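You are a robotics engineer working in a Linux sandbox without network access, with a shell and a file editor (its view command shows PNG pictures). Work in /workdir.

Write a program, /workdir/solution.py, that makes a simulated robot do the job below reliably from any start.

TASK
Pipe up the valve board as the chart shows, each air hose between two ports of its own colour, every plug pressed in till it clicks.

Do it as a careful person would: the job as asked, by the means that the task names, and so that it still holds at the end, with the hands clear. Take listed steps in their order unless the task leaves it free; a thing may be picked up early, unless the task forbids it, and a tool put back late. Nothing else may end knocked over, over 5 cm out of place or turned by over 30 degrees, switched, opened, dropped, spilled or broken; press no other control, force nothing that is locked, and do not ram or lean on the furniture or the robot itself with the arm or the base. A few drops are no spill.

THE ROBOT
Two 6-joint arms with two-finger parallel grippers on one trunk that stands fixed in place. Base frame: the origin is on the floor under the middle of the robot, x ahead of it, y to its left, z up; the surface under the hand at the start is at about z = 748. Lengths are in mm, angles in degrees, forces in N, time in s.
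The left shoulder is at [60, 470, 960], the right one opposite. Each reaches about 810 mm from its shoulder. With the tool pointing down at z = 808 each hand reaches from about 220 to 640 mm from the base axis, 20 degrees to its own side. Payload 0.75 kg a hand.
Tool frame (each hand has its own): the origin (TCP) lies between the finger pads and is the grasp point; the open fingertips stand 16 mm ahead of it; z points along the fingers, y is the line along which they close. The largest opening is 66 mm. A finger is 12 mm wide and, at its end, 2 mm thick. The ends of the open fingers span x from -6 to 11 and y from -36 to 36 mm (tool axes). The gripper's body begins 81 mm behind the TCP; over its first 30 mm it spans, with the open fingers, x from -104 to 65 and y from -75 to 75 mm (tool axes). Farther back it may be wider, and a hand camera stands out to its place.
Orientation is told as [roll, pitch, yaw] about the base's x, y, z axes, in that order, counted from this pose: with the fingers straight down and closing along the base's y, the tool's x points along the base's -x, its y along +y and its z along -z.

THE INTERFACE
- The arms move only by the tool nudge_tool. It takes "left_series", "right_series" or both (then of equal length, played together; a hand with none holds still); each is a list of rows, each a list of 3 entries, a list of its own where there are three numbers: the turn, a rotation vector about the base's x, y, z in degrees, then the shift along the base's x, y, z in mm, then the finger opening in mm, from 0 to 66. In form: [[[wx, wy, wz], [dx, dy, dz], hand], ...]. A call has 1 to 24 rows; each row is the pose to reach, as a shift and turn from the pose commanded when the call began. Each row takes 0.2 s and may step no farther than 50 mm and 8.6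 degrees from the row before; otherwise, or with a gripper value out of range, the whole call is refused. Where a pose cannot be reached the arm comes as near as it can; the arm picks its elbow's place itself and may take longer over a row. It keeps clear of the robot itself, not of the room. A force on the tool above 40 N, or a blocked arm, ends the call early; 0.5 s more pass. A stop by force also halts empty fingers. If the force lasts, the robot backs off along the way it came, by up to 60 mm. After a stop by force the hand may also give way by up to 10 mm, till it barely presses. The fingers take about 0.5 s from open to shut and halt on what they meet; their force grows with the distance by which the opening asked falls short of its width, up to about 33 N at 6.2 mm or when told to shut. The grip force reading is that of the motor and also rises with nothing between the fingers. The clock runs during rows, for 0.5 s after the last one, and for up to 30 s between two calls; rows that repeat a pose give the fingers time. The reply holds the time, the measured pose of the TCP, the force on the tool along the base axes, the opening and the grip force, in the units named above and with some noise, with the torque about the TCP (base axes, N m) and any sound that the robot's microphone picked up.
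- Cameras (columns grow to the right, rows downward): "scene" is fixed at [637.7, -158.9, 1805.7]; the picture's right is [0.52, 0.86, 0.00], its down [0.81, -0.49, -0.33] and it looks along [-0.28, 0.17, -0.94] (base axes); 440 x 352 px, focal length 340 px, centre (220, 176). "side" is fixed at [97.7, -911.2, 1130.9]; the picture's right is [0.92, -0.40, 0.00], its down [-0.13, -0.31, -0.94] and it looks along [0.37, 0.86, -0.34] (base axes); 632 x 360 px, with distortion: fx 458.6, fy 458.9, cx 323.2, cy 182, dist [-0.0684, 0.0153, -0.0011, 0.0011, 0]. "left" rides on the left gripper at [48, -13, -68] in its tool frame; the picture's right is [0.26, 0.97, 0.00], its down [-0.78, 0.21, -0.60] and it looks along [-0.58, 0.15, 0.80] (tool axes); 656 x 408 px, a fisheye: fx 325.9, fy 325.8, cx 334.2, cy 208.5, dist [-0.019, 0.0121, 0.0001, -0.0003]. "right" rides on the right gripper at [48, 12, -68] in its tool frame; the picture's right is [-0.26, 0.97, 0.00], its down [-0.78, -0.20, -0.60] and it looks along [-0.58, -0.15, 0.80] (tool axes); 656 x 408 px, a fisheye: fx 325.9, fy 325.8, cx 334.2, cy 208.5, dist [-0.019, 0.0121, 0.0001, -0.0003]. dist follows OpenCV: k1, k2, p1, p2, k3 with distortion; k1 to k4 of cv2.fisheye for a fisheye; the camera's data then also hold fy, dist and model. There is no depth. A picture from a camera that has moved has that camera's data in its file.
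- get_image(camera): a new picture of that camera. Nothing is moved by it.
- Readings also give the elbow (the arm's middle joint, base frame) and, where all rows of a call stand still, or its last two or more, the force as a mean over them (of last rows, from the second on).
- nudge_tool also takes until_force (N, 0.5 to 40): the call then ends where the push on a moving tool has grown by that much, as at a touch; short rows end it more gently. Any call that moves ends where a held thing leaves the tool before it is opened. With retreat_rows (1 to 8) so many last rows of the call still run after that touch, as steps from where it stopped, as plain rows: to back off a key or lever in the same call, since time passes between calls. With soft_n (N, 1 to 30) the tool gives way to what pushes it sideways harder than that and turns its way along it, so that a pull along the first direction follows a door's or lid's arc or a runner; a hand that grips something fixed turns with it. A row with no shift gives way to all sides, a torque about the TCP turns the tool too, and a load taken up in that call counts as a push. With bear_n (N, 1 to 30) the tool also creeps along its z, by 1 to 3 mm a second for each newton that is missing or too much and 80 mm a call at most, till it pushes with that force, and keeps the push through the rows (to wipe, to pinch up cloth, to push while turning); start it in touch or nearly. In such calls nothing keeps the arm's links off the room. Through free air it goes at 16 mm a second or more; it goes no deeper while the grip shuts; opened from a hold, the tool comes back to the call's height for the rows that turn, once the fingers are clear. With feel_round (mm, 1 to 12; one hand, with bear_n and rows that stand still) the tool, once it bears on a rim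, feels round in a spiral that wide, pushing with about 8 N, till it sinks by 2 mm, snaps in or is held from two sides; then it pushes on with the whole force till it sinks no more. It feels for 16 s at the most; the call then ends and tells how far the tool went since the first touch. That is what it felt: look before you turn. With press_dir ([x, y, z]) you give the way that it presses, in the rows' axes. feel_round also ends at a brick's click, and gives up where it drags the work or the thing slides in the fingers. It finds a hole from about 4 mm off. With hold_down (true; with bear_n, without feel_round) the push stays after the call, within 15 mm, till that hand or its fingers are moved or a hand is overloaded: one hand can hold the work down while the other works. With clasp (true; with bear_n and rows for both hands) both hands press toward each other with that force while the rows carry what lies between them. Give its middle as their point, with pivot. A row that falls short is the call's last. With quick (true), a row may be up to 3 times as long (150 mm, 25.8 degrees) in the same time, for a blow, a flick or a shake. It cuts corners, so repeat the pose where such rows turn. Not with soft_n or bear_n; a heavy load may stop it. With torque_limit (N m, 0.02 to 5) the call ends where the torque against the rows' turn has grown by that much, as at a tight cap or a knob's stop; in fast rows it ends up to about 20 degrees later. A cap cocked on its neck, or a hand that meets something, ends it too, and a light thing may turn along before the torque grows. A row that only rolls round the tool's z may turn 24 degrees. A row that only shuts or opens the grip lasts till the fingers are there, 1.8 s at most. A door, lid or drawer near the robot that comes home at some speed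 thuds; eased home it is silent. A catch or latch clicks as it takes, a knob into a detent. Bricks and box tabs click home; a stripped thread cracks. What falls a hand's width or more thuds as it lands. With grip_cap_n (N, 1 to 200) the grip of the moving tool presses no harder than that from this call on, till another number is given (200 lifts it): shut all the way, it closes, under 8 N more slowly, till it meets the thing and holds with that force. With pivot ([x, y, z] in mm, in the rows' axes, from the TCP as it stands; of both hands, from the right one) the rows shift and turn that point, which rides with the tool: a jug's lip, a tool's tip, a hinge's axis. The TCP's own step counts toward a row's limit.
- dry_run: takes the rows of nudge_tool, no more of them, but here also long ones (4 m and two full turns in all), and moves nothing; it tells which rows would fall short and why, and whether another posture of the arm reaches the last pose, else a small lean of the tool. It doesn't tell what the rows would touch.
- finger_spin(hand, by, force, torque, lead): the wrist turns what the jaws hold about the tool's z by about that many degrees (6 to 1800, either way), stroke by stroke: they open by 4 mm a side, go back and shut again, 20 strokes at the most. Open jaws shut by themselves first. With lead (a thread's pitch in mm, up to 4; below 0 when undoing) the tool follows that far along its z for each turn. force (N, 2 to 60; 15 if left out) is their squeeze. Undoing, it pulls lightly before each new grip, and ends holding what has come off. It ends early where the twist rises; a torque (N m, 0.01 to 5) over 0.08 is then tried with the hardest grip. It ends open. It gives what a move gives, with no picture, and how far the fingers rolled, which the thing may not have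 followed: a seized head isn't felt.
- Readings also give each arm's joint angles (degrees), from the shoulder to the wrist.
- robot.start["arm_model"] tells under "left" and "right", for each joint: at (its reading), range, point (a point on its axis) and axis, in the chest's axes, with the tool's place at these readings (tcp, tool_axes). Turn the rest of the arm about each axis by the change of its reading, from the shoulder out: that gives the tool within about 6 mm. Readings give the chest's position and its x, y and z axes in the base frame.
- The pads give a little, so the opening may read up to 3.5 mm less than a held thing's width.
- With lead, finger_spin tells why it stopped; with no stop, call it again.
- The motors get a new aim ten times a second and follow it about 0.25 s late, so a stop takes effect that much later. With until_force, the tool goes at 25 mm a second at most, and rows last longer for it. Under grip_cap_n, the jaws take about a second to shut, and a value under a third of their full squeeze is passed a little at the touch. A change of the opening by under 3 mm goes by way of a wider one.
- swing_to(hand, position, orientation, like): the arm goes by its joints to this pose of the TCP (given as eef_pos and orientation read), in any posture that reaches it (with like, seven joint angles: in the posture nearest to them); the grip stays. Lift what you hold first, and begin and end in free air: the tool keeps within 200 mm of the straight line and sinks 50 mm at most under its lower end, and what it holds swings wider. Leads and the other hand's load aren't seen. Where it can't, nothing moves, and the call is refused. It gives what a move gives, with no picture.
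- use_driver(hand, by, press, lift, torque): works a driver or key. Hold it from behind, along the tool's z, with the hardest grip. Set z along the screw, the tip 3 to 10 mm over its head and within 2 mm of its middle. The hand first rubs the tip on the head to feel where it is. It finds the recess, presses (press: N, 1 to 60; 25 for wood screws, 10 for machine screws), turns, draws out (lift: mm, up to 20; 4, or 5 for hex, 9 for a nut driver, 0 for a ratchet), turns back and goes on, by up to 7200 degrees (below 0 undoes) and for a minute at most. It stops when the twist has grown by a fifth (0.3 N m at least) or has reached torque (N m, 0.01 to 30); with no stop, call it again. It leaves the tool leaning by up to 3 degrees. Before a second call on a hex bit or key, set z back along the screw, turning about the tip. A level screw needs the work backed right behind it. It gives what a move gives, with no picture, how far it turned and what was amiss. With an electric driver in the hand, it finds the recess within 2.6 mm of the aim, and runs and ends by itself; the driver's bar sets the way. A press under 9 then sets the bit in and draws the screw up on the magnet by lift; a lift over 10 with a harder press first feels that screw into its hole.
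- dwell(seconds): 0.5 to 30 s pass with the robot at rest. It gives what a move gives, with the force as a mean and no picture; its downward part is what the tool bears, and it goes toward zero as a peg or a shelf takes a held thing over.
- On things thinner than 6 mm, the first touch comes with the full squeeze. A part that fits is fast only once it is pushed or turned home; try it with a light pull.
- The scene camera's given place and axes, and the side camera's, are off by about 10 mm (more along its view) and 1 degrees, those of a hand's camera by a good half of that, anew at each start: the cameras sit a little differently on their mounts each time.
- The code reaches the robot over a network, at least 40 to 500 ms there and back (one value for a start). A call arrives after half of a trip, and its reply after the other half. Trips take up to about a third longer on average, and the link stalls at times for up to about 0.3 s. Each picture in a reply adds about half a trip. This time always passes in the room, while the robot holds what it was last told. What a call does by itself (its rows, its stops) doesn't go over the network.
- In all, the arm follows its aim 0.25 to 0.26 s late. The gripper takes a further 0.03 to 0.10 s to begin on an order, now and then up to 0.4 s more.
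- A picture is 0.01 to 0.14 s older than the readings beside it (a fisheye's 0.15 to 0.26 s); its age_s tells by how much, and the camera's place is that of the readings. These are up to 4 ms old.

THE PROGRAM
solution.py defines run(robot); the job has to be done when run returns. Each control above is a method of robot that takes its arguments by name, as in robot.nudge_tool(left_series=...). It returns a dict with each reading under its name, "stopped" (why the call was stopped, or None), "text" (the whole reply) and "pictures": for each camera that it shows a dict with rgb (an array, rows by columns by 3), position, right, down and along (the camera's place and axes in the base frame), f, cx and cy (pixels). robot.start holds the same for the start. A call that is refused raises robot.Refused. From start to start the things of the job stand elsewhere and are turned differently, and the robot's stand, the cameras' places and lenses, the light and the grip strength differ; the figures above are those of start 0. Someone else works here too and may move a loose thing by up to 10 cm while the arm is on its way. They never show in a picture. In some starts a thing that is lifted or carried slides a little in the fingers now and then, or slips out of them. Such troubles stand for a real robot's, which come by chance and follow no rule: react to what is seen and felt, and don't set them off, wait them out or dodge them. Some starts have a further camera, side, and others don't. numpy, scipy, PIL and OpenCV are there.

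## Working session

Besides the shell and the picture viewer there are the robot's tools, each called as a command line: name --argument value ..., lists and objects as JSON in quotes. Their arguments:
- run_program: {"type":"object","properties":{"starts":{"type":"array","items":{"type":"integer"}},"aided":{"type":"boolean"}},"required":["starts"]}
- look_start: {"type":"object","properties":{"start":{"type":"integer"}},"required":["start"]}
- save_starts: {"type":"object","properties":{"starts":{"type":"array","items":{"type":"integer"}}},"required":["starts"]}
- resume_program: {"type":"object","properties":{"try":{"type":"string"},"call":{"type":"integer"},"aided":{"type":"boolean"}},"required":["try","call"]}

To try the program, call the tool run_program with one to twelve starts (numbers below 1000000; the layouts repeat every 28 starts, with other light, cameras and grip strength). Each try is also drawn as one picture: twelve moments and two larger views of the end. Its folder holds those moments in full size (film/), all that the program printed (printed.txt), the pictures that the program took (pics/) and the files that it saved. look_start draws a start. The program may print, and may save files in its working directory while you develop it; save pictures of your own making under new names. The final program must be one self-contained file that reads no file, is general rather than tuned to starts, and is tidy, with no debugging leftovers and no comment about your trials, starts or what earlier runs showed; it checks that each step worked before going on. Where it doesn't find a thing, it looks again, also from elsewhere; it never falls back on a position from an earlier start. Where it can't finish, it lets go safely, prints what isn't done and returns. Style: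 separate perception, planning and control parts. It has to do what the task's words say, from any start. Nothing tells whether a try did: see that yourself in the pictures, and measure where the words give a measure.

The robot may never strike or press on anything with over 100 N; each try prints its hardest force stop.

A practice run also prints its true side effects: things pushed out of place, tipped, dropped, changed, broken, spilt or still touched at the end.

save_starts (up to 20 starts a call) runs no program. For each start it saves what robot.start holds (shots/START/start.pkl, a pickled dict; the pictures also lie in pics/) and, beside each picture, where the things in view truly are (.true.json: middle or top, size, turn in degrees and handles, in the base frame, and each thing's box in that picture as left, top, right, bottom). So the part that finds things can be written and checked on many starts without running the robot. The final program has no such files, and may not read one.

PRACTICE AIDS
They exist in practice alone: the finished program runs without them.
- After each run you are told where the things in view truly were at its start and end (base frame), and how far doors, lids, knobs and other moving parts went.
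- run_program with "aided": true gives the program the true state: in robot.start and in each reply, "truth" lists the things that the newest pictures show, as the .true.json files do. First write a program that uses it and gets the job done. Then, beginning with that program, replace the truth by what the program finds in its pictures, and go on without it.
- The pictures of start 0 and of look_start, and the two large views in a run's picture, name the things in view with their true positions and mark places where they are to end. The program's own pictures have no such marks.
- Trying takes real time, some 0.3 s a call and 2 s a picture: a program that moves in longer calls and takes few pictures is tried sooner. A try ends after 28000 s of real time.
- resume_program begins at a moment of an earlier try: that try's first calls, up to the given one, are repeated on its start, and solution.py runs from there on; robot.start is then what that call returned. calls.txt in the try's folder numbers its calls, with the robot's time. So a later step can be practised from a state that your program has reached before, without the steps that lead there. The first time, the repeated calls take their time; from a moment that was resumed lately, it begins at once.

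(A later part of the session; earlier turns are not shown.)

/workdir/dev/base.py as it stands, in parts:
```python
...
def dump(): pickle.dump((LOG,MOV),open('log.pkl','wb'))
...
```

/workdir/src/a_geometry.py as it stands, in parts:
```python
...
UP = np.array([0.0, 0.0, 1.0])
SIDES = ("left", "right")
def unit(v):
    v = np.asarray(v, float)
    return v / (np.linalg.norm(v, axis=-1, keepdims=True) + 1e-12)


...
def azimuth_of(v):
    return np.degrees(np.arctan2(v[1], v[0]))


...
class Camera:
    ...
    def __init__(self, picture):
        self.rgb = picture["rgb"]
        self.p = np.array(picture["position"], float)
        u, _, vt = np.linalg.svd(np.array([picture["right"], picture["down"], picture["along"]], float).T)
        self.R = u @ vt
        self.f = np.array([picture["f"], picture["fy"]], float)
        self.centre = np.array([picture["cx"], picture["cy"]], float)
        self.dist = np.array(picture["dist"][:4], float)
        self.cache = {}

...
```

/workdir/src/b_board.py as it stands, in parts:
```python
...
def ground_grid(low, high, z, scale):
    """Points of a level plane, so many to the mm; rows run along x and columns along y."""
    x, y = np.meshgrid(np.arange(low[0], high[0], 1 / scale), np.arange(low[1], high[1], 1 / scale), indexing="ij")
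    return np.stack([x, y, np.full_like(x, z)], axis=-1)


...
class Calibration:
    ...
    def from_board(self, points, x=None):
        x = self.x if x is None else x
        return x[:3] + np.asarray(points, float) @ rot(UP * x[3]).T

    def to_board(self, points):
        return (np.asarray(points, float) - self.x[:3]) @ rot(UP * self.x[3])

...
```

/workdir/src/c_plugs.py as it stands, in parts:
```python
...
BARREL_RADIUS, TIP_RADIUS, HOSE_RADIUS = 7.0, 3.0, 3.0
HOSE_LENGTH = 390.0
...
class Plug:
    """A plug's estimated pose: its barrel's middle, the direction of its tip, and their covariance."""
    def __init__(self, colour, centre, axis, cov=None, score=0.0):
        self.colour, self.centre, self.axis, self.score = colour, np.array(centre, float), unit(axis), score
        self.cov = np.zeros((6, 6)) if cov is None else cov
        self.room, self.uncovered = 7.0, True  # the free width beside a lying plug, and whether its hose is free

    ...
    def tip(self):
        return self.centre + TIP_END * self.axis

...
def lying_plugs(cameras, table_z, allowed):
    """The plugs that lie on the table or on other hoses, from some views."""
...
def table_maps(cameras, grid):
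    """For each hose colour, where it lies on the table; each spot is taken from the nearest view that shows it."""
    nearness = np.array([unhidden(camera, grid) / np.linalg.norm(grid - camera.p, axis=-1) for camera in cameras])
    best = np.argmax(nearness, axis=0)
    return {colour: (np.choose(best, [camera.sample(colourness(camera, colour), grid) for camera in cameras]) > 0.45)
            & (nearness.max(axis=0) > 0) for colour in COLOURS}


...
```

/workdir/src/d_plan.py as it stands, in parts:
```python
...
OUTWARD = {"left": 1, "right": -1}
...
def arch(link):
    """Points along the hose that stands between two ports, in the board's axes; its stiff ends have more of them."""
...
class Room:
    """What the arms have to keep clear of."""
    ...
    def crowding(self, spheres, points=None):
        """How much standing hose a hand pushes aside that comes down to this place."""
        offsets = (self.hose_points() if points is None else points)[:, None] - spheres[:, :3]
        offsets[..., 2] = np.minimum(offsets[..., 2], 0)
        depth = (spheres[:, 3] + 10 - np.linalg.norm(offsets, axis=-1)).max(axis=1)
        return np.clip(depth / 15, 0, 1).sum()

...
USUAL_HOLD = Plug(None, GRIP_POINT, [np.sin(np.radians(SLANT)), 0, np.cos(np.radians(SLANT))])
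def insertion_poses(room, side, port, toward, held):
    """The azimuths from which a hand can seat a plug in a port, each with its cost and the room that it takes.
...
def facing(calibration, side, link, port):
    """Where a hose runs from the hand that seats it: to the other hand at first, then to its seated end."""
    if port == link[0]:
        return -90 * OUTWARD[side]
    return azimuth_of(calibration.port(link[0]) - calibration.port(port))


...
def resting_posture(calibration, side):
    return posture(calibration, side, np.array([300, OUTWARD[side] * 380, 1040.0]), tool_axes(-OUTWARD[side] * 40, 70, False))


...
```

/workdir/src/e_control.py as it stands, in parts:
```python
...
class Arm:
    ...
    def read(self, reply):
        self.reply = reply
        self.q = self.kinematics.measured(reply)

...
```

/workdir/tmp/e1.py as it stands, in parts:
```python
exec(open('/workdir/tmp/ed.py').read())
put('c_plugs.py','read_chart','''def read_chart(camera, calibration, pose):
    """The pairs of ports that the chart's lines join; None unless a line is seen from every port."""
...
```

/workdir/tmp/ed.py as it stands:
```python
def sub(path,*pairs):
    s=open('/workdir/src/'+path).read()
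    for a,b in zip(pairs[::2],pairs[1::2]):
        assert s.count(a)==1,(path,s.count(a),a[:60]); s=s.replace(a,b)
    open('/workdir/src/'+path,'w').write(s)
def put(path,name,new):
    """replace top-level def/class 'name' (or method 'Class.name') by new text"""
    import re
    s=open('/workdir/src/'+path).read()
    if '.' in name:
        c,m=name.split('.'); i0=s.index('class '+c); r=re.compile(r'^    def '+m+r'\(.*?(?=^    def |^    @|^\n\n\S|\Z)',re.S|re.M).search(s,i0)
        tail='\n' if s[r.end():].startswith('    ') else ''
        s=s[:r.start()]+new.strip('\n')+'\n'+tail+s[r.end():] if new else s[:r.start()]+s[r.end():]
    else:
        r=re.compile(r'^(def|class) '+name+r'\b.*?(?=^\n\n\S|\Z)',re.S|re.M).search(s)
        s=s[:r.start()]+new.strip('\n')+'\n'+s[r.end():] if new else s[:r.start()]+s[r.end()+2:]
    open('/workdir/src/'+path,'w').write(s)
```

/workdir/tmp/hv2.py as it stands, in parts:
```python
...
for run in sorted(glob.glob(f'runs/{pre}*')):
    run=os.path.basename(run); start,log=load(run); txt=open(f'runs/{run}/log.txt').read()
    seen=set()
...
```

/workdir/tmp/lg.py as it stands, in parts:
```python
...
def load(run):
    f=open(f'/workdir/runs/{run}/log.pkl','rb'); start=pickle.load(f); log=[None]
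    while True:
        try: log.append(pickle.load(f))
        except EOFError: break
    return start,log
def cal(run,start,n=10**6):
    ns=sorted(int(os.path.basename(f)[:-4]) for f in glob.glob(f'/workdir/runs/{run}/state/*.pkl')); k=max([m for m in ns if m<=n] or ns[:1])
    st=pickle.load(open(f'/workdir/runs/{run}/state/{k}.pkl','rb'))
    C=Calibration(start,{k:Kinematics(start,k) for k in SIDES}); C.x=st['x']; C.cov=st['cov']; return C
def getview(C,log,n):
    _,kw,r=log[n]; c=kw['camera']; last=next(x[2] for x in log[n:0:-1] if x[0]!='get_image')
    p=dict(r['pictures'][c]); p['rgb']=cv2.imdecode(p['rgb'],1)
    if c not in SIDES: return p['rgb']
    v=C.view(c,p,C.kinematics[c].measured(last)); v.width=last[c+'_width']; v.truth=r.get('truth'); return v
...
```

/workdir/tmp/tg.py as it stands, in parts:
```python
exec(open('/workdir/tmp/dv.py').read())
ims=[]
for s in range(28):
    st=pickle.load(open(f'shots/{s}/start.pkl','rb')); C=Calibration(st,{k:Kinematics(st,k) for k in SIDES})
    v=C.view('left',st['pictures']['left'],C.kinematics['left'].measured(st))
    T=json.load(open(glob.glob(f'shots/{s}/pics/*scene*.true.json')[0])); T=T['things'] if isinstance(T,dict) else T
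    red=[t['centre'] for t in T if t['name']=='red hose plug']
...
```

View /workdir/tmp/o.png

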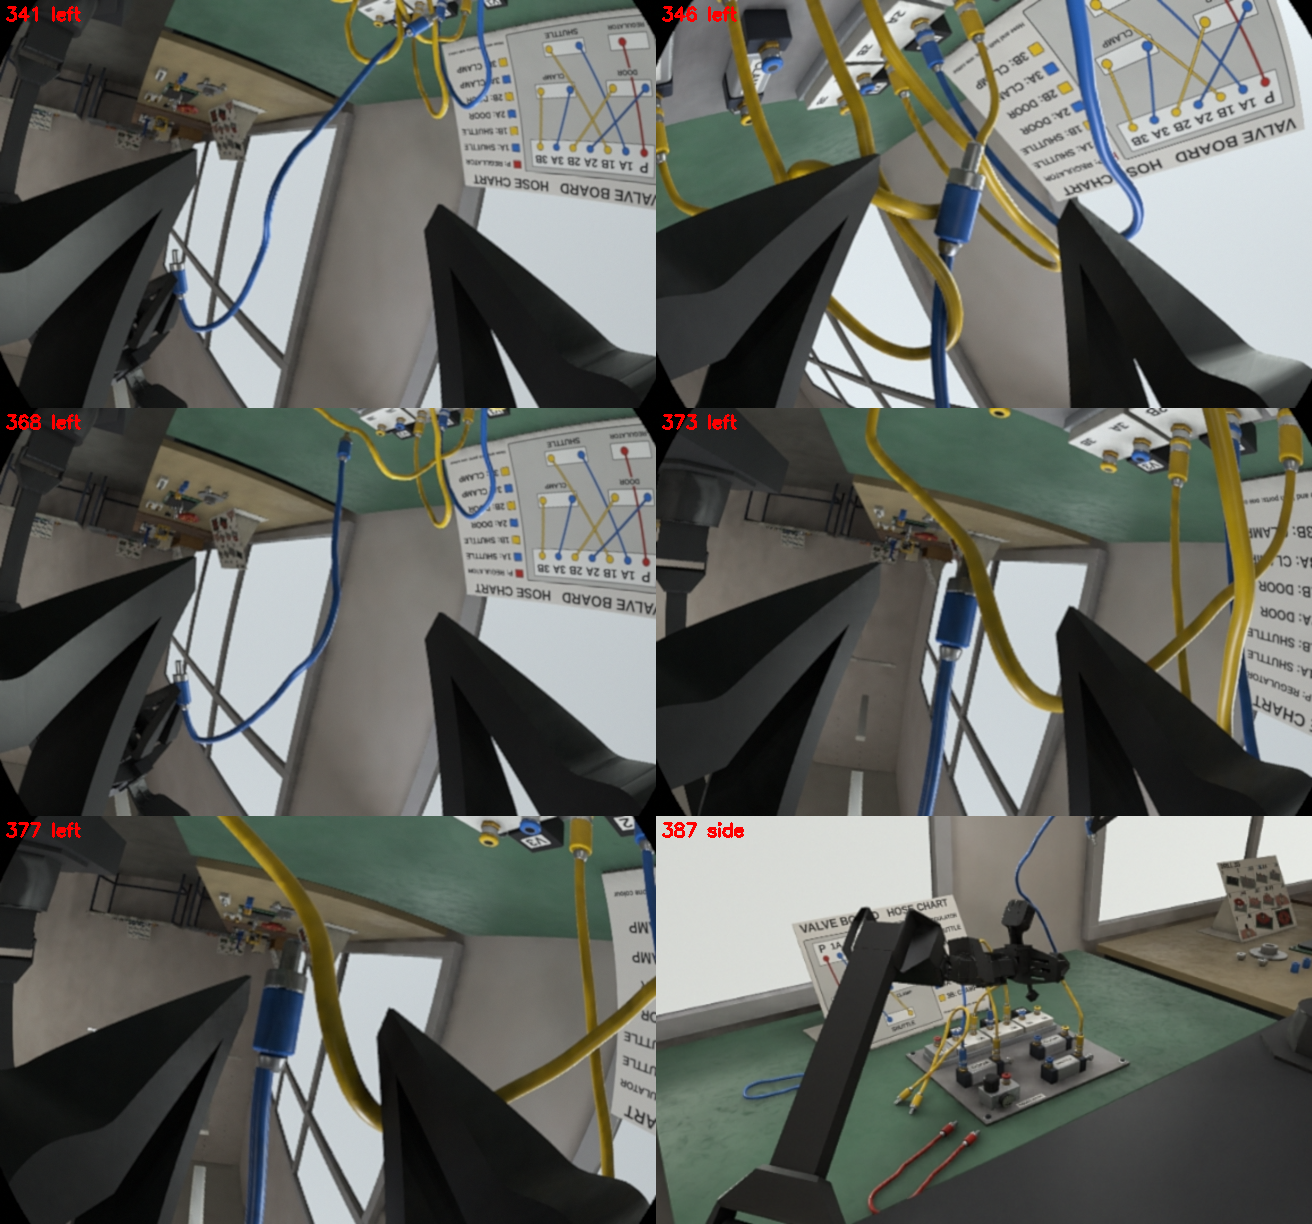

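```bash
cd /workdir; python3 - <<'E'
import json,glob,numpy as np
B=np.load('tmp/boards.npy')
for s in range(28):
    T={}
    for f in glob.glob(f'/workdir/shots/{s}/pics/*.true.json'):
        L=json.load(open(f)); L=L['things'] if isinstance(L,dict) else L
        for t in L:
            if 'hose' in t['name']: T[t['name'],tuple(np.round(t['centre']))]=t
    if s==0: print([t for t in T.values() if 'plug' not in t['name']][0])
    H=sorted([t for t in T.values() if 'plug' not in t['name']],key=lambda t:(t['centre'][1]<-150,t['centre'][0])); P=[t for t in T.values() if 'plug' in t['name']]
    out=[]
    for h in H:
        d=sorted(np.linalg.norm(np.subtract(h['centre'],p['centre'])) for p in P if p['name'].split()[0]==h['name'].split()[0])[:2]
        out.append('%s%s %s'%('L' if h['centre'][1]>-150 else 'R',h['name'][0],'/'.join('%3.0f'%x for x in d)))
    print(s,'  '.join(out))
E
```

```text
{'name': 'red air hose', 'centre': [346.0, 304.0, 746.0], 'corners': [[270.0, 244.0, 746.0], [307.0, 216.0, 746.0], [407.0, 354.0, 746.0], [382.0, 378.0, 751.0]], 'top_z': 751.0, 'box': [404, 27, 509, 162]}
0 Lr 120/121  Lb 117/121  Ly 120/121  Lb 217/248  Ry 117/121  Rb 118/118
1 Lr 119/120  Lb 116/119  Ly 120/120  Lb 153/181  Ry 119/120  Rb 116/119
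2 Lr 120/120  Lb 119/119  Ly 120/120  Lb 238/277  Ry 120/120  Rb 119/120
3 Lb 114/117  Lr 121/122  Ly 120/120  Lb 238/266  Ry 119/120  Rb 120/120
4 Lr 120/120  Lb 119/119  Ly 119/121  Lb 184/227  Ry 119/119  Rb 120/120
5 Lr 115/116  Lb 118/119  Ly 120/120  Lb 180/203  Ry 120/120  Rb 120/120
6 Lr 120/120  Lb 116/119  Ly 120/121  Lb 217/254  Ry 120/121  Rb 120/120
7 Lr 117/119  Lb 118/122  Ly 120/120  Lb 236/277  Ry 120/120  Rb 124/127
8 Lr 120/120  Lb 119/120  Ly 120/120  Lb 195/239  Ry 120/120  Rb 119/120
9 Lr 119/120  Lb 115/119  Ly 118/122  Lb 205/222  Ry 115/115  Rb 119/122
10 Lr 119/120  Lb 116/119  Ly 114/116  Lb 184/199  Ry 120/120  Rb 120/121
11 Lr 120/120  Lb 119/120  Ly 120/120  Lb 248/291  Ry 119/120  Rb 117/122
12 Lr 120/120  Lb 120/120  Ly 120/120  Lb 200/242  Ry 120/121  Rb 118/120
13 Lr 120/120  Lb 119/120  Ly 120/121  Lb 235/277  Ry 119/120  Rb 119/121
14 Lr 119/120  Lb 119/119  Ly 120/120  Lb 224/255  Ry 120/120  Rb 120/120
15 Lr 119/120  Lb 117/121  Ly 119/120  Lb 193/219  Ry 119/120  Rb 113/118
16 Lr 120/120  Lb 118/118  Ly 112/119  Lb 263/283  Ry 120/120  Rb 119/121
17 Lr 129/132  Lb 121/121  Ly 119/120  Lb 321/363  Ry 119/119  Rb 119/120
18 Lr 120/120  Lb 120/120  Ly 120/120  Lb 178/214  Ry 120/120  Rb 119/121
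19 Lr 120/120  Lb 119/120  Ly 116/122  Lb 247/289  Ry 119/120  Rb 117/117
20 Lr 120/121  Lb 113/116  Ly 117/119  Lb 320/347  Ry 120/120  Rb 119/120
21 Lr 119/120  Lb 120/120  Ly 120/120  Lb 201/231  Ry 120/120  Rb 120/120
22 Lr 120/120  Lb 120/120  Ly 120/120  Lb 260/292  Ry 120/120  Rb 120/120
23 Lr 121/121  Lb 119/119  Ly 120/121  Lb 190/231  Ry 120/120  Rb 120/120
24 Lr 119/120  Lb 120/120  Ly 120/121  Lb 260/299  Ry 119/119  Rb 119/120
25 Lr 115/115  Lb 114/117  Ly 120/121  Lb 197/216  Ry 120/120  Rb 118/121
26 Lr 120/120  Lb 119/119  Ly 120/120  Lb 188/230  Ry 120/120  Rb 120/121
27 Lr 120/120  Lb 119/120  Ly 120/121  Lb 251/289  Ry 124/125  Rb 116/121
```

```bash
cd /workdir; cat > tmp/tg2.py <<'E'
exec(open('/workdir/tmp/dv.py').read())
ims=[]
for s in range(28):
    st=pickle.load(open(f'shots/{s}/start.pkl','rb')); p=st['pictures']['scene']
    T=json.load(open(glob.glob(f'shots/{s}/pics/*scene*.true.json')[0])); T=T['things'] if isinstance(T,dict) else T
    c=np.mean([t['centre'] for t in T if 'air hose' in t['name'] and t['centre'][1]<-150] or [[400,-430,0]],0)
    g=ground_grid((c[0]-140,c[1]-150),(c[0]+230,c[1]+170),745,0.62)
    d=g-p['position']; z=d@np.array(p['along']); x=(d@np.array(p['right']))/z*p['f']+p['cx']; y=(d@np.array(p['down']))/z*p['f']+p['cy']
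    im=cv2.remap(p['rgb'],x.astype(np.float32),y.astype(np.float32),cv2.INTER_CUBIC)[::-1,::-1,::-1].copy()[:228,:197]
    cv2.putText(im,str(s),(3,14),0,0.5,(255,255,255),1); ims.append(im)
cv2.imwrite('tmp/o.png',np.vstack([np.hstack(ims[i:i+7]) for i in range(0,28,7)]))
E
python3 tmp/tg2.py
```

```text
(no output)
```

View /workdir/tmp/o.png

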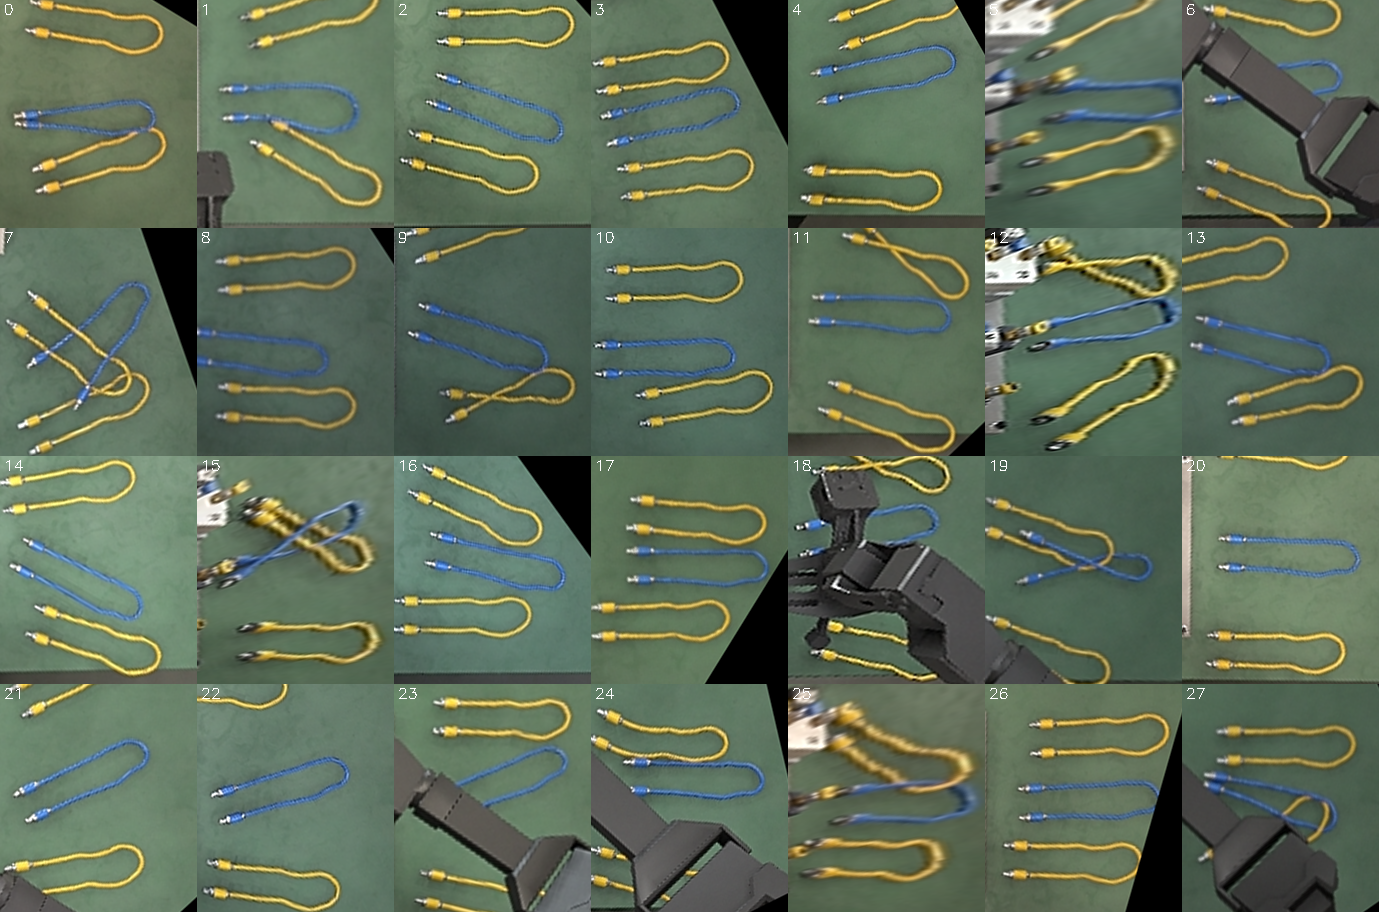

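```bash
cd /workdir; for f in runs/01[0-2]*/log.txt; do grep -n -B3 -E "lost its hold|left the tool" $f | grep -v '^--' | cut -c1-110 | sed "s|^|${f:5:11} |" | grep -E "lost its|left the|closed|SEAT|hold \[|hover" | head -6; done; cat tmp/fk.py | head -60
```

```text
012_start0/ 89-[129 264s]   closed 12.5 33.5
012_start0/ 90-[130 264s]   hold [ 1.47  0.07 11.08] [55.63  2.14] tip [24.58  0.67 26.88] score 0.49 w 12.5
012_start0/ 91:[132 268s]    TEXT ['stopped in row 8 (left hand): the held thing left the tool; the commanded pose is now 
012_start0/ 92:[134 270s] TROUBLE the left hand lost its hold
012_start19 38-[61 145s]   closed 12.2 31.7
012_start19 39-[62 145s]   hold [-1.01  0.48 10.21] [55.08  0.21] tip [21.95  0.54 26.24] score 0.35 w 12.2
012_start19 40:[63 147s] TROUBLE the right hand lost its hold
012_start19 41:[66 148s]    TEXT ['stopped in row 1 (right hand): the held thing left the tool; the commanded pose is now 
# kinematic dry run of solution.py with stubbed perception
import sys,os,pickle,json,glob,numpy as np,time
sys.path.insert(0,'/workdir/tmp'); from fake import Fake
def make(st):
    G={}; exec(compile(open('/workdir/solution.py').read(),'solution.py','exec'),G)
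    class F(Fake):
        def dwell(s,seconds): return s.reply()
        def reply(s):
            r=Fake.reply(s); r['text']='heard: snap'; r['stopped']=None; r.pop('truth',None)
            for k in s.K:
                a=G['ARMS'].get(k); r[k+'_width']=max(G['THICK'][k],s.w[k])
            return r
    G['ARMS']={}; G['GONE']=[]; G['THICK']={'left':12.7,'right':12.7}
    f=F(st,G); truth=f.start.pop('truth'); Plug=G['Plug']; b=np.load('/workdir/tmp/boards.npy')[st]
    def lying(views,z,allowed):
        out=[]
        P=[(t['name'].split()[0],np.array(t['centre']),t['yaw']) for t in truth if 'plug' in t['name']]
        far=max([t for t in truth if t['name']=='blue air hose'],key=lambda t:t['centre'][0])['centre']
        P+=[('blue',np.array([far[0]+d,far[1]-115,747]),0) for d in(-22,22)]+[('yellow',np.array([b[0]+40+d,b[1]-270,747]),0) for d in(-22,22)]
        for c,p,yaw in P:
            ax=G['heading'](yaw-90); ax=ax*np.sign(ax[1]*(b[1]-p[1])); p=p-9*ax; p[2]=z+7
            if allowed(p[None])[0] and not any(c==c2 and np.linalg.norm(p-p2)<75 for c2,p2 in G['GONE']): out.append(Plug(c,p,ax,score=0.6))
        return out
    def judge(plugs,m,c):
        for p in plugs: p.room=17; p.uncovered=True
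    G['lying_plugs']=lying; G['judge_plugs']=judge; G['table_maps']=lambda *a:None
    G['track_plug']=lambda v,p:Plug(p.colour,p.centre,p.axis,p.cov,0.6)
    G['held_plug']=lambda v,p:Plug(p.colour,p.centre,p.axis,None,0.6); G['seated_score']=lambda v,c,p:float(G['unhidden'](v,c.port(p)[None])[0]); G['stray_plugs']=lambda *a:[]
    G['find_chart']=lambda v,c:(np.array([120,0,0.]),0.9)
    G['read_chart']=lambda *a:[("P", "REGULATOR"),("1A", "SHUTTLE A"),("1B", "SHUTTLE B"),("2A", "DOOR A"), ("2B", "DOOR B"), ("3A", "CLAMP A"), ("3B", "CLAMP B")]
    def fp(view,colour,allowed):
        ray=view.tool[1]@G['rot']([0,-18,0])[:,2]; c=view.p+ray*260
        return [Plug(colour,c,[0.1,0,-1],np.eye(6)*0.01,0.6)]
    G['find_plugs']=fp
    learn=G['Calibration'].learn
    def l2(s,cam,names):
        if cam.rgb.max()>0: return learn(s,cam,names)
        cam=s.place(cam); cam.ports=[]; return cam
    G['Calibration'].learn=l2
    push=G['push']; G['push']=lambda arm,spot,R,force,rows=2:(push(arm,spot,R,0.1*force,rows),6)[1]
    co=G['close_on']
    def co2(arm,plug,by_hose):
        if plug.centre[2]<770: G['GONE'].append((plug.colour,plug.centre))
        G['THICK'][arm.side]=4.5 if by_hose else 12.7; co(arm,plug,by_hose)
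    G['close_on']=co2
    return G,f
if __name__=='__main__':
    for st in map(int,sys.argv[1:]):
        d=f'/tmp/fk/x_start{st}'; os.makedirs(d,exist_ok=True); os.chdir(d); G,f=make(st); t=time.time(); G['run'](f)
        L=open('log.txt').read().splitlines(); print(st,'%.0fs'%(time.time()-t),*[l[:110] for l in L if not l.split(']',1)[-1].startswith('  ') and 'ports' not in l and 'SEAT' not in l and 'calibrated' not in l][-14:],sep='\n   ')
```

```bash
cd /workdir; cat > tmp/rg.py <<'E'
exec(open('/workdir/tmp/lg.py').read())
class A: held=None; width=66
for s in (0,1,13,14,19,3,5):
    run=f'012_start{s}'; start=pickle.load(open(f'runs/{run}/log.pkl','rb')); C=cal(run,start,100); st=pickle.load(open(sorted(glob.glob(f'runs/{run}/state/*'))[0],'rb'))
    room=Room(C); room.chart=st['chart']; links=st['links']
    for k in SIDES: a=A(); a.side=k; a.q=resting_posture(C,k); room.arms[k]=a
    print(s,C.x[:4].round())
    for port,link,done in (('REGULATOR',links[0],links[1:]),('CLAMP B',links[6],links[3:6])):
        room.arches={l:arch(l) for l in done}; room.seated={p for l in done for p in l}
        for side in SIDES:
            print('  ',port,side,' '.join('%d:%.0f+%.0f'%(az,c,room.crowding(sp)) for az,c,sp in insertion_poses(room,side,port,facing(C,side,link,port),USUAL_HOLD)))
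E
OMP_NUM_THREADS=1 python3 tmp/rg.py; grep -n "^PORTS" -A 8 src/b_board.py
```

```text
0 [536. -53. 796.  -0.]
   REGULATOR left -110:12+0 -100:11+0 -90:9+0 -80:12+0 -70:14+0 30:3+0 40:3+0 50:3+2
   REGULATOR right 20:4+0 30:3+0 40:5+0 50:13+2 80:10+8 120:8+33 130:11+34 140:13+48
   CLAMP B left -80:4+11 -70:11+14 -50:7+0 -40:3+0
   CLAMP B right -80:8+27 -70:7+15 -60:4+8 -50:1+0 -40:1+0 -30:1+0 -20:3+0 -10:2+0 0:0+0 10:2+0 20:6+0 30:10+0 50:11+0 60:8+0 70:6+0 80:5+0 90:6+0 100:8+0 110:9+0 120:11+0 130:12+0 140:14+0
1 [580. -47. 797.   0.]
   REGULATOR left -110:12+1 -100:11+0 -90:9+0 -80:10+0 -70:13+0 30:3+0 40:3+0
   REGULATOR right 20:4+0 30:3+0 40:7+0 80:6+8 120:8+33
   CLAMP B left -60:14+9 -50:8+1
   CLAMP B right -60:4+9 -50:1+1 -40:1+0 -30:0+0 -20:3+0 -10:2+0 0:0+0 10:3+0 20:7+0 30:12+0 50:10+0 60:6+0 70:4+0 80:5+0 90:6+0 100:7+0 110:9+0 120:10+0 130:12+0 140:14+0
13 [ 533. -107.  797.   -1.]
   REGULATOR left -110:12+0 -100:11+0 -90:9+0 -80:12+0 -70:17+0 20:4+0 30:3+0
   REGULATOR right 20:4+0 30:3+0 40:7+0 70:13+7 80:10+8 120:9+33 130:11+32 140:13+48
   CLAMP B left 
   CLAMP B right -100:5+27 -90:8+23 -80:8+24 -70:7+14 -60:4+8 -50:1+0 -40:1+0 -30:1+0 -20:3+0 -10:2+0 0:1+0 10:4+0 20:8+0 50:10+0 60:8+0 70:6+0 80:5+0 90:6+0 100:8+0 110:9+0 120:11+0 130:12+0 140:14+0
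14 [535. -48. 797.   0.]
   REGULATOR left -110:12+1 -100:11+0 -90:10+0 -80:12+0 -70:15+0 20:4+0 30:3+0 40:3+0 50:3+2
   REGULATOR right 20:4+0 30:3+0 40:4+0 50:12+2 80:9+8 120:8+32 130:11+33 140:13+47
   CLAMP B left -80:4+11 -50:11+1 -40:3+0
   CLAMP B right -80:8+17 -70:7+14 -60:4+9 -50:1+1 -40:1+0 -30:0+0 -20:3+0 -10:2+0 0:0+0 10:2+0 20:6+0 30:10+0 50:11+0 60:8+0 70:6+0 80:5+0 90:6+0 100:7+0 110:9+0 120:10+0 130:12+0 140:14+0
19 [ 585. -100.  797.    0.]
   REGULATOR left -110:12+1 -100:11+0 -90:9+0 -80:9+0 -70:14+0 20:4+0 30:3+0
   REGULATOR right 30:4+0 40:9+0 70:9+7 80:6+8 120:8+33 130:11+33
   CLAMP B left 
   CLAMP B right -80:8+25 -70:7+17 -60:4+9 -50:1+1 -40:1+0 -30:0+0 -20:3+0 -10:2+0 0:1+0 10:5+0 20:9+0 40:12+0 50:8+0 60:6+0 70:4+0 80:5+0 90:6+0 100:7+0 110:9+0 120:10+0 130:12+0 140:14+0
3 [534. -50. 796.   0.]
   REGULATOR left -110:12+1 -100:11+0 -90:10+0 -80:13+0 -70:15+0 20:4+0 30:3+0 40:3+0 50:3+2
   REGULATOR right 20:4+0 30:3+0 40:4+0 50:12+2 80:10+8 120:8+32 130:11+32 140:13+48
   CLAMP B left -90:8+21 -80:4+11 -70:14+14 -50:10+1 -40:3+0
   CLAMP B right -80:8+16 -70:7+14 -60:4+8 -50:1+1 -40:1+0 -30:1+0 -20:3+0 -10:2+0 0:0+0 10:2+0 20:5+0 30:10+0 50:12+0 60:9+0 70:7+0 80:5+0 90:6+0 100:7+0 110:9+0 120:10+0 130:12+0 140:14+0
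5 [531.   2. 796.  -0.]
   REGULATOR left -110:12+1 -100:11+0 -90:10+0 -80:12+0 -70:15+0 20:4+0 30:3+0 40:3+0 50:3+2 60:2+6
   REGULATOR right 20:4+0 30:3+0 40:3+0 50:11+2 80:12+8 120:8+33
   CLAMP B left -100:10+45 -90:8+21 -80:5+11 -40:7+0 -30:3+0 -20:1+0 -10:0+0
   CLAMP B right -60:4+8 -50:1+1 -40:1+0 -30:1+0 -20:3+0 -10:2+0 0:0+0 10:1+0 20:4+0 30:8+0 60:10+0 70:7+0 80:5+0 90:6+0 100:7+0 110:9+0 120:10+0 130:12+0 140:14+0
8:PORTS = {
9-    "P": (0, 132, "red"), "1A": (0, 88, "blue"), "1B": (0, 44, "yellow"), "2A": (0, 0, "blue"),
10-    "2B": (0, -44, "yellow"), "3A": (0, -88, "blue"), "3B": (0, -132, "yellow"),
11-    "DOOR A": (-115, 143, "blue"), "DOOR B": (-115, 67, "yellow"),
12-    "CLAMP A": (-115, -37, "blue"), "CLAMP B": (-115, -113, "yellow"),
13-    "REGULATOR": (-198, 105.2, "red"), "SHUTTLE A": (-198, 3, "blue"), "SHUTTLE B": (-198, -73, "yellow"),
14-}
15-PORT_PLACE = {name: np.array([x, y, 0.0]) for name, (x, y, _) in PORTS.items()}
16-PORT_COLOUR = {name: colour for name, (_, _, colour) in PORTS.items()}
```

```bash
cd /workdir; cp -r src old/src_012; cat > tmp/e2.py <<'E'
exec(open('/workdir/tmp/ed.py').read())
sub('c_plugs.py','''self.room, self.uncovered = 7.0, True  # the free width beside a lying plug, and whether its hose is free''',
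 '''self.room, self.covered = 7.0, 0.0  # the free width beside a lying plug; how much of its hose is under others''')
put('c_plugs.py','judge_plugs','''def map_values(image, spots):
    cells = np.clip(np.round(spots).astype(int), 0, np.array(image.shape) - 1)
    return image[cells[..., 0], cells[..., 1]]


def covered_share(plug, maps, corner):
    """Follows a plug's hose over the table; returns the share of it that is left where it first goes under another."""
    own = cv2.GaussianBlur(maps[plug.colour].astype(np.float32), (0, 0), 1.5)
    others = np.any([seen for colour, seen in maps.items() if colour != plug.colour], axis=0)
    spot, angle = (plug.centre - 18 * plug.axis)[:2] - corner, np.radians(azimuth_of(-plug.axis))
    bends = np.radians(np.arange(-4, 4.1, 0.5))[:, None]  # for each mm
    for length in np.arange(0, HOSE_LENGTH - 30, 3):
        angles = angle + bends * np.minimum(np.arange(1, 23), 12)
        arcs = spot + np.cumsum(np.stack([np.cos(angles), np.sin(angles)], axis=-1), axis=1)
        scores = (map_values(own, arcs) + 0.5 * map_values(others, arcs)).mean(axis=1) - 2 * np.abs(bends[:, 0])
        best = np.argmax(scores)
        if scores[best] < 0.25:
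            break
        spot, angle = arcs[best, 2], angles[best, 2]
        TRACE.append(spot)  #DEV
        if np.any(map_values(others, arcs[best, :3]) & (map_values(own, arcs[best, :3]) < 0.2)):
            return 1 - length / HOSE_LENGTH
    return 0.0


def judge_plugs(plugs, maps, corner):
    """Notes for each lying plug the room beside it, and how much of its hose lies under others."""
    taken = np.any(list(maps.values()), axis=0)
    along, offsets = np.arange(-12, 11)[:, None, None], np.arange(9.5, 24)
    for plug in plugs:
        line, across = plug.centre[:2] - corner + along * plug.axis[:2], unit(np.cross(UP, plug.axis))[:2]
        blocked = sum(map_values(taken, line + sign * offsets[:, None] * across).sum(axis=0) > 2 for sign in (1, -1))
        plug.room = offsets[np.argmax(blocked > 0)] - BARREL_RADIUS if blocked.any() else 17.0
        plug.covered = covered_share(plug, maps, corner)
TRACE=[]  #DEV
''')
E
python3 tmp/e2.py; cat > tmp/tr.py <<'E'
exec(open('/workdir/tmp/lg.py').read())
import re
cache='tmp/surveys.pkl'
if not os.path.exists(cache):
    out=[]
    for run in sorted(glob.glob('runs/01[12]_start*')):
        run=os.path.basename(run); txt=open(f'runs/{run}/log.txt').read()
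        ns=sorted({int(n) for n in re.findall(r'\[(\d+) \d+s\]\s+lying',txt)})[:2]
        if not ns: continue
        start,log=load(run); C=cal(run,start,ns[0])
        for n in ns:
            side=log[n][1]['camera']; ms=[m for m in range(n,max(n-9,0),-1) if log[m][0]=='get_image' and log[m][1]['camera']==side][:3]
            views=[getview(C,log,m) for m in ms]; o=OUTWARD[side]
            plugs=lying_plugs(views,C.table_z,lambda P:o*C.to_board(P)[...,1]>185)
            corner=C.from_board([-400,o*420,0])[:2]-[0,280]; g=ground_grid(corner,corner+[680,560],C.table_z+5,1)
            out.append((run,side,[p.__dict__ for p in plugs],table_maps(views,g),corner))
    pickle.dump(out,open(cache,'wb'))
ims=[]
for run,side,P,maps,corner in pickle.load(open(cache,'rb')):
    plugs=[Plug(p['colour'],p['centre'],p['axis'],score=p['score']) for p in P]
    im=np.zeros(maps['red'].shape+(3,),np.uint8)
    for c,v in (('red',(0,0,200)),('yellow',(0,170,170)),('blue',(220,90,0))): im[maps[c]]=v
    cov=False
    for p in plugs:
        TRACE.clear(); s=covered_share(p,maps,corner); T=np.array(TRACE or [[0,0]])
        cv2.polylines(im,[np.round(T[:,::-1]).astype(np.int32)],False,(255,255,255),1)
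        x=(p.tip[:2]-corner)[::-1].astype(int); cv2.putText(im,'%.0f/%d'%(s*100,len(T)*3),(int(x[0])-(0 if side=='right' else 62),int(x[1])+4),0,0.5,(0,255,0),1); cov|=s>0
    cv2.putText(im,run[2:]+side[0],(200,120),0,0.6,(255,255,255),1)
    if (cov and len(sys.argv)<2) or (not cov and len(sys.argv)>1): ims.append(cv2.resize(im[90:600,(0 if side=='left' else 150):][:,:410],None,fx=0.7,fy=0.7,interpolation=cv2.INTER_AREA))
print(len(ims)); ims=ims[:15]
while len(ims)%5: ims.append(ims[0]*0)
cv2.imwrite('tmp/o.png',np.vstack([np.hstack(ims[i:i+5]) for i in range(0,len(ims),5)]))
E
time OMP_NUM_THREADS=1 python3 tmp/tr.py
```

```text
12
real	2m30.547s
user	2m20.738s
sys	0m4.032s
```

View /workdir/tmp/o.png

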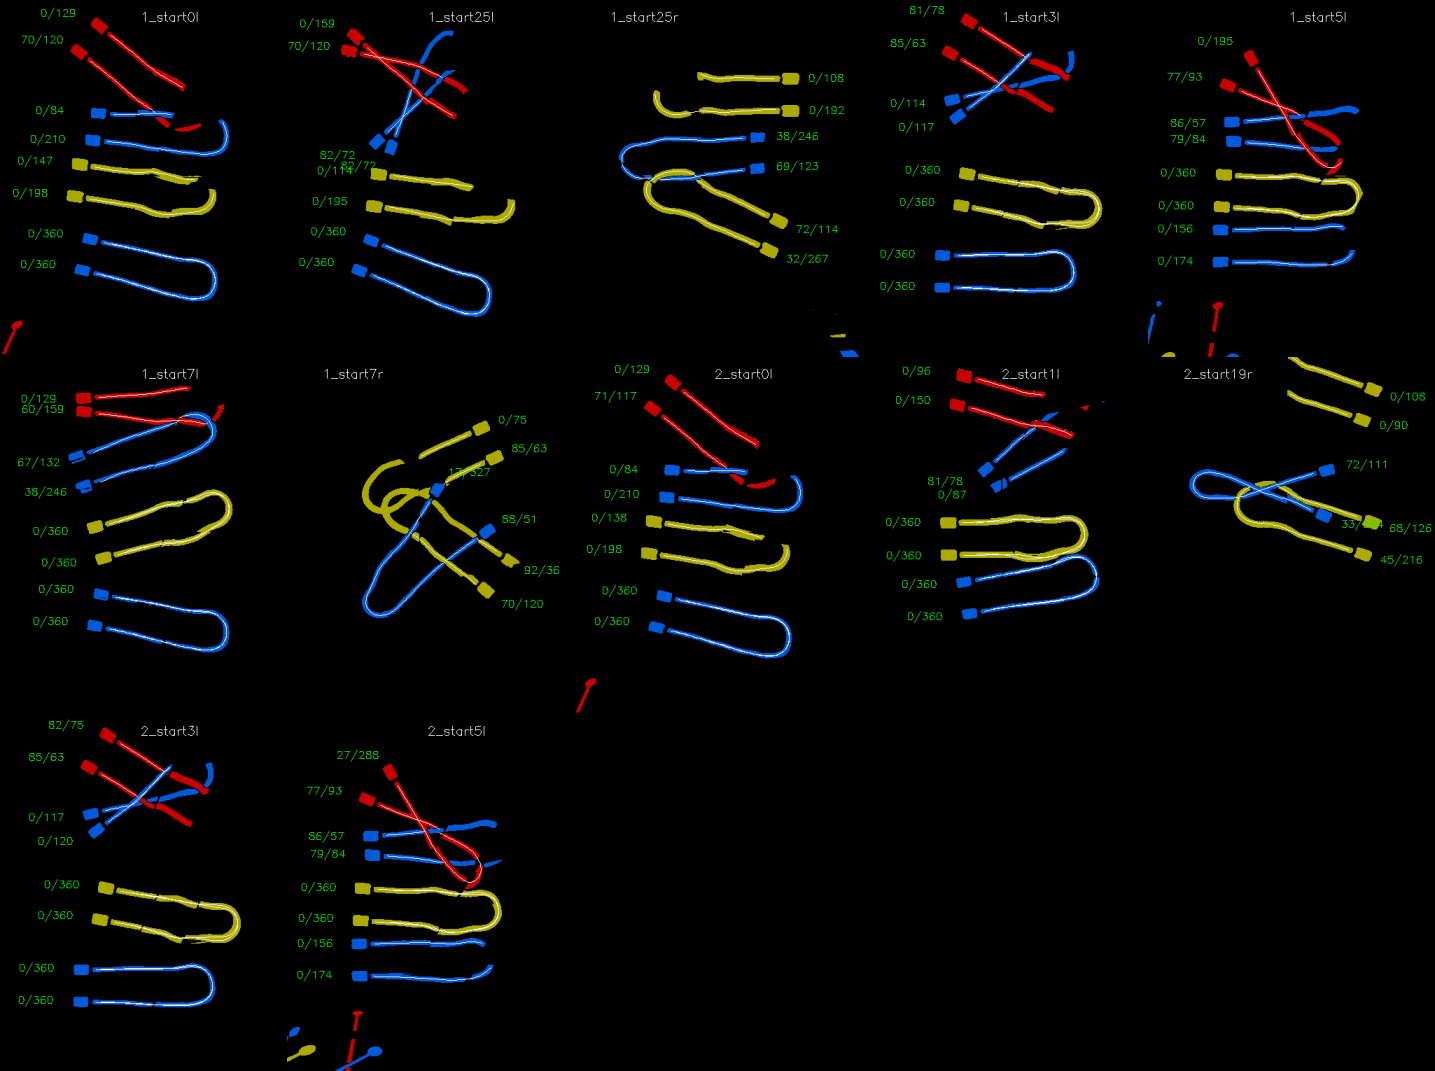

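```bash
cd /workdir; cat > tmp/e3.py <<'E'
exec(open('/workdir/tmp/ed.py').read())
sub('c_plugs.py','''    others = np.any([seen for colour, seen in maps.items() if colour != plug.colour], axis=0)
''','''    others = np.any([seen for colour, seen in maps.items() if colour != plug.colour], axis=0)
    hose = np.maximum(own, 0.85 * cv2.dilate(others.astype(np.uint8), np.ones((3, 3))))
''','''(map_values(own, arcs) + 0.5 * map_values(others, arcs)).mean(axis=1) - 2 * np.abs(bends[:, 0])''','''map_values(hose, arcs).mean(axis=1) - 4 * np.abs(bends[:, 0])''',
'''(map_values(own, arcs[best, :3]) < 0.2)''','''(map_values(own, arcs[best, :3]) < 0.3)''')
E
python3 tmp/e3.py; OMP_NUM_THREADS=1 python3 tmp/tr.py; sed -n '/^def find_plugs/,/^def held_plug/p' src/c_plugs.py | head -90
```

```text
16
def find_plugs(camera, colour, allowed):
    """The plugs of this colour in a picture, the clearest first; allowed tells which places are of interest."""
    mask = cv2.morphologyEx((colourness(camera, colour) > 0.5).astype(np.uint8), cv2.MORPH_CLOSE, np.ones((3, 3)))
    thickness = cv2.GaussianBlur(cv2.distanceTransform(mask, cv2.DIST_L2, 5), (0, 0), 1.0)
    rows, columns = np.nonzero((thickness == cv2.dilate(thickness, np.ones((7, 7)))) & (thickness > 2.8))
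    turn, tilt, shift, size = np.array(list(itertools.product(
        np.radians(np.arange(0, 360, 15)), np.radians([-40, 0, 40]), (-3, 0, 3), (0.72, 0.86, 1)))).T
    guesses = []
    for row, column in zip(rows, columns):
        ray, distance = camera.ray([column, row]), BARREL_RADIUS * camera.f[0] / (thickness[row, column] + 0.3)
        if not allowed(camera.p + np.outer((0.72, 0.86, 1, 1.1), ray) * distance).any():
            continue
        u = unit(np.cross(ray, camera.R[:, 1]))
        axes = (np.outer(np.cos(turn), u) + np.outer(np.sin(turn), np.cross(ray, u))) * np.cos(tilt)[:, None] + np.outer(np.sin(tilt), ray)
        centres = camera.p + np.outer(size * distance, ray) + shift[:, None] * axes
        scores = plug_scores(camera, colour, centres, axes)
        best = np.argmax(scores)
        guesses.append(Plug(colour, centres[best], axes[best], score=scores[best]))
    plugs = []
    for guess in sorted(guesses, key=lambda plug: -plug.score)[:12]:
        if guess.score > 0.3:
            plug = fit_plug(camera, guess.blurred(0.2 * np.linalg.norm(guess.centre - camera.p), 25))
            if plug.score > 0.3 and allowed(plug.centre[None])[0]:
                plugs.append(plug)
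    plugs.sort(key=lambda plug: -plug.score)
    return [plug for i, plug in enumerate(plugs) if all(
        np.linalg.norm(np.cross(other.centre - camera.p, unit(plug.centre - camera.p))) > 9 for other in plugs[:i])]


def side_by_side(plugs, reach=12.0):
    """The plugs, without the poorer sightings of one and the same."""
    plugs = sorted(plugs, key=lambda plug: -plug.score)
    return [plug for i, plug in enumerate(plugs) if all(np.linalg.norm(other.centre - plug.centre) > reach for other in plugs[:i])]


def lying_plugs(cameras, table_z, allowed):
    """The plugs that lie on the table or on other hoses, from some views."""
    found = []
    for camera, colour in itertools.product(cameras, COLOURS):
        def low(points):
            rays = unit(points - camera.p)
            return (np.abs(points[:, 2] - table_z - 10) < 45) & allowed(camera.p + rays * (table_z + 8 - camera.p[2]) / rays[:, 2:])

        for plug in find_plugs(camera, colour, low):
            level = Plug(colour, camera.at_height(camera.project(plug.centre), table_z + 8), plug.axis * [1, 1, 0])
            found.append(fit_plug(camera, level.blurred((6, 6, 3), (15, 15, 6))))
    return side_by_side([plug for plug in found if plug.score > 0.25])


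def stray_plugs(cameras, calibration, seated):
    """The plugs that lie on the board or hang over it."""
    fixed = np.array([calibration.port(port) + (COLLAR_END if port in seated else -2) * UP for port in PORTS])

    def over_board(points):
        x, y, z = calibration.to_board(points).T
        return (x > -275) & (x < 90) & (np.abs(y) < 215) & (z > -75) & (z < 200)

    return side_by_side([plug for camera, colour in itertools.product(cameras, COLOURS)
                         for plug in find_plugs(camera, colour, over_board)
                         if np.linalg.norm(np.cross(fixed - camera.p, unit(plug.centre - camera.p)), axis=1).min() > 7], 25)


def seated_score(camera, calibration, port):
    """How clearly a picture shows a plug that stands all the way down in a port."""
    expected = Plug(PORT_COLOUR[port], calibration.port(port) + COLLAR_END * UP, -UP)
    if not unhidden(camera, expected.centre[None])[0]:
        return 0.0
    seen = track_plug(camera, expected.blurred((1, 1, 4), 3))
    say('  seated', port, (seen.centre - expected.centre).round(1), round(seen.score, 2))  #DEV
    return seen.score * (np.linalg.norm(seen.centre - expected.centre) < 4)


def table_maps(cameras, grid):
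    """For each hose colour, where it lies on the table; each spot is taken from the nearest view that shows it."""
    nearness = np.array([unhidden(camera, grid) / np.linalg.norm(grid - camera.p, axis=-1) for camera in cameras])
    best = np.argmax(nearness, axis=0)
    return {colour: (np.choose(best, [camera.sample(colourness(camera, colour), grid) for camera in cameras]) > 0.45)
            & (nearness.max(axis=0) > 0) for colour in COLOURS}


def map_values(image, spots):
    cells = np.clip(np.round(spots).astype(int), 0, np.array(image.shape) - 1)
    return image[cells[..., 0], cells[..., 1]]


def covered_share(plug, maps, corner):
    """Follows a plug's hose over the table; returns the share of it that is left where it first goes under another."""
    own = cv2.GaussianBlur(maps[plug.colour].astype(np.float32), (0, 0), 1.5)
    others = np.any([seen for colour, seen in maps.items() if colour != plug.colour], axis=0)
    hose = np.maximum(own, 0.85 * cv2.dilate(others.astype(np.uint8), np.ones((3, 3))))
```

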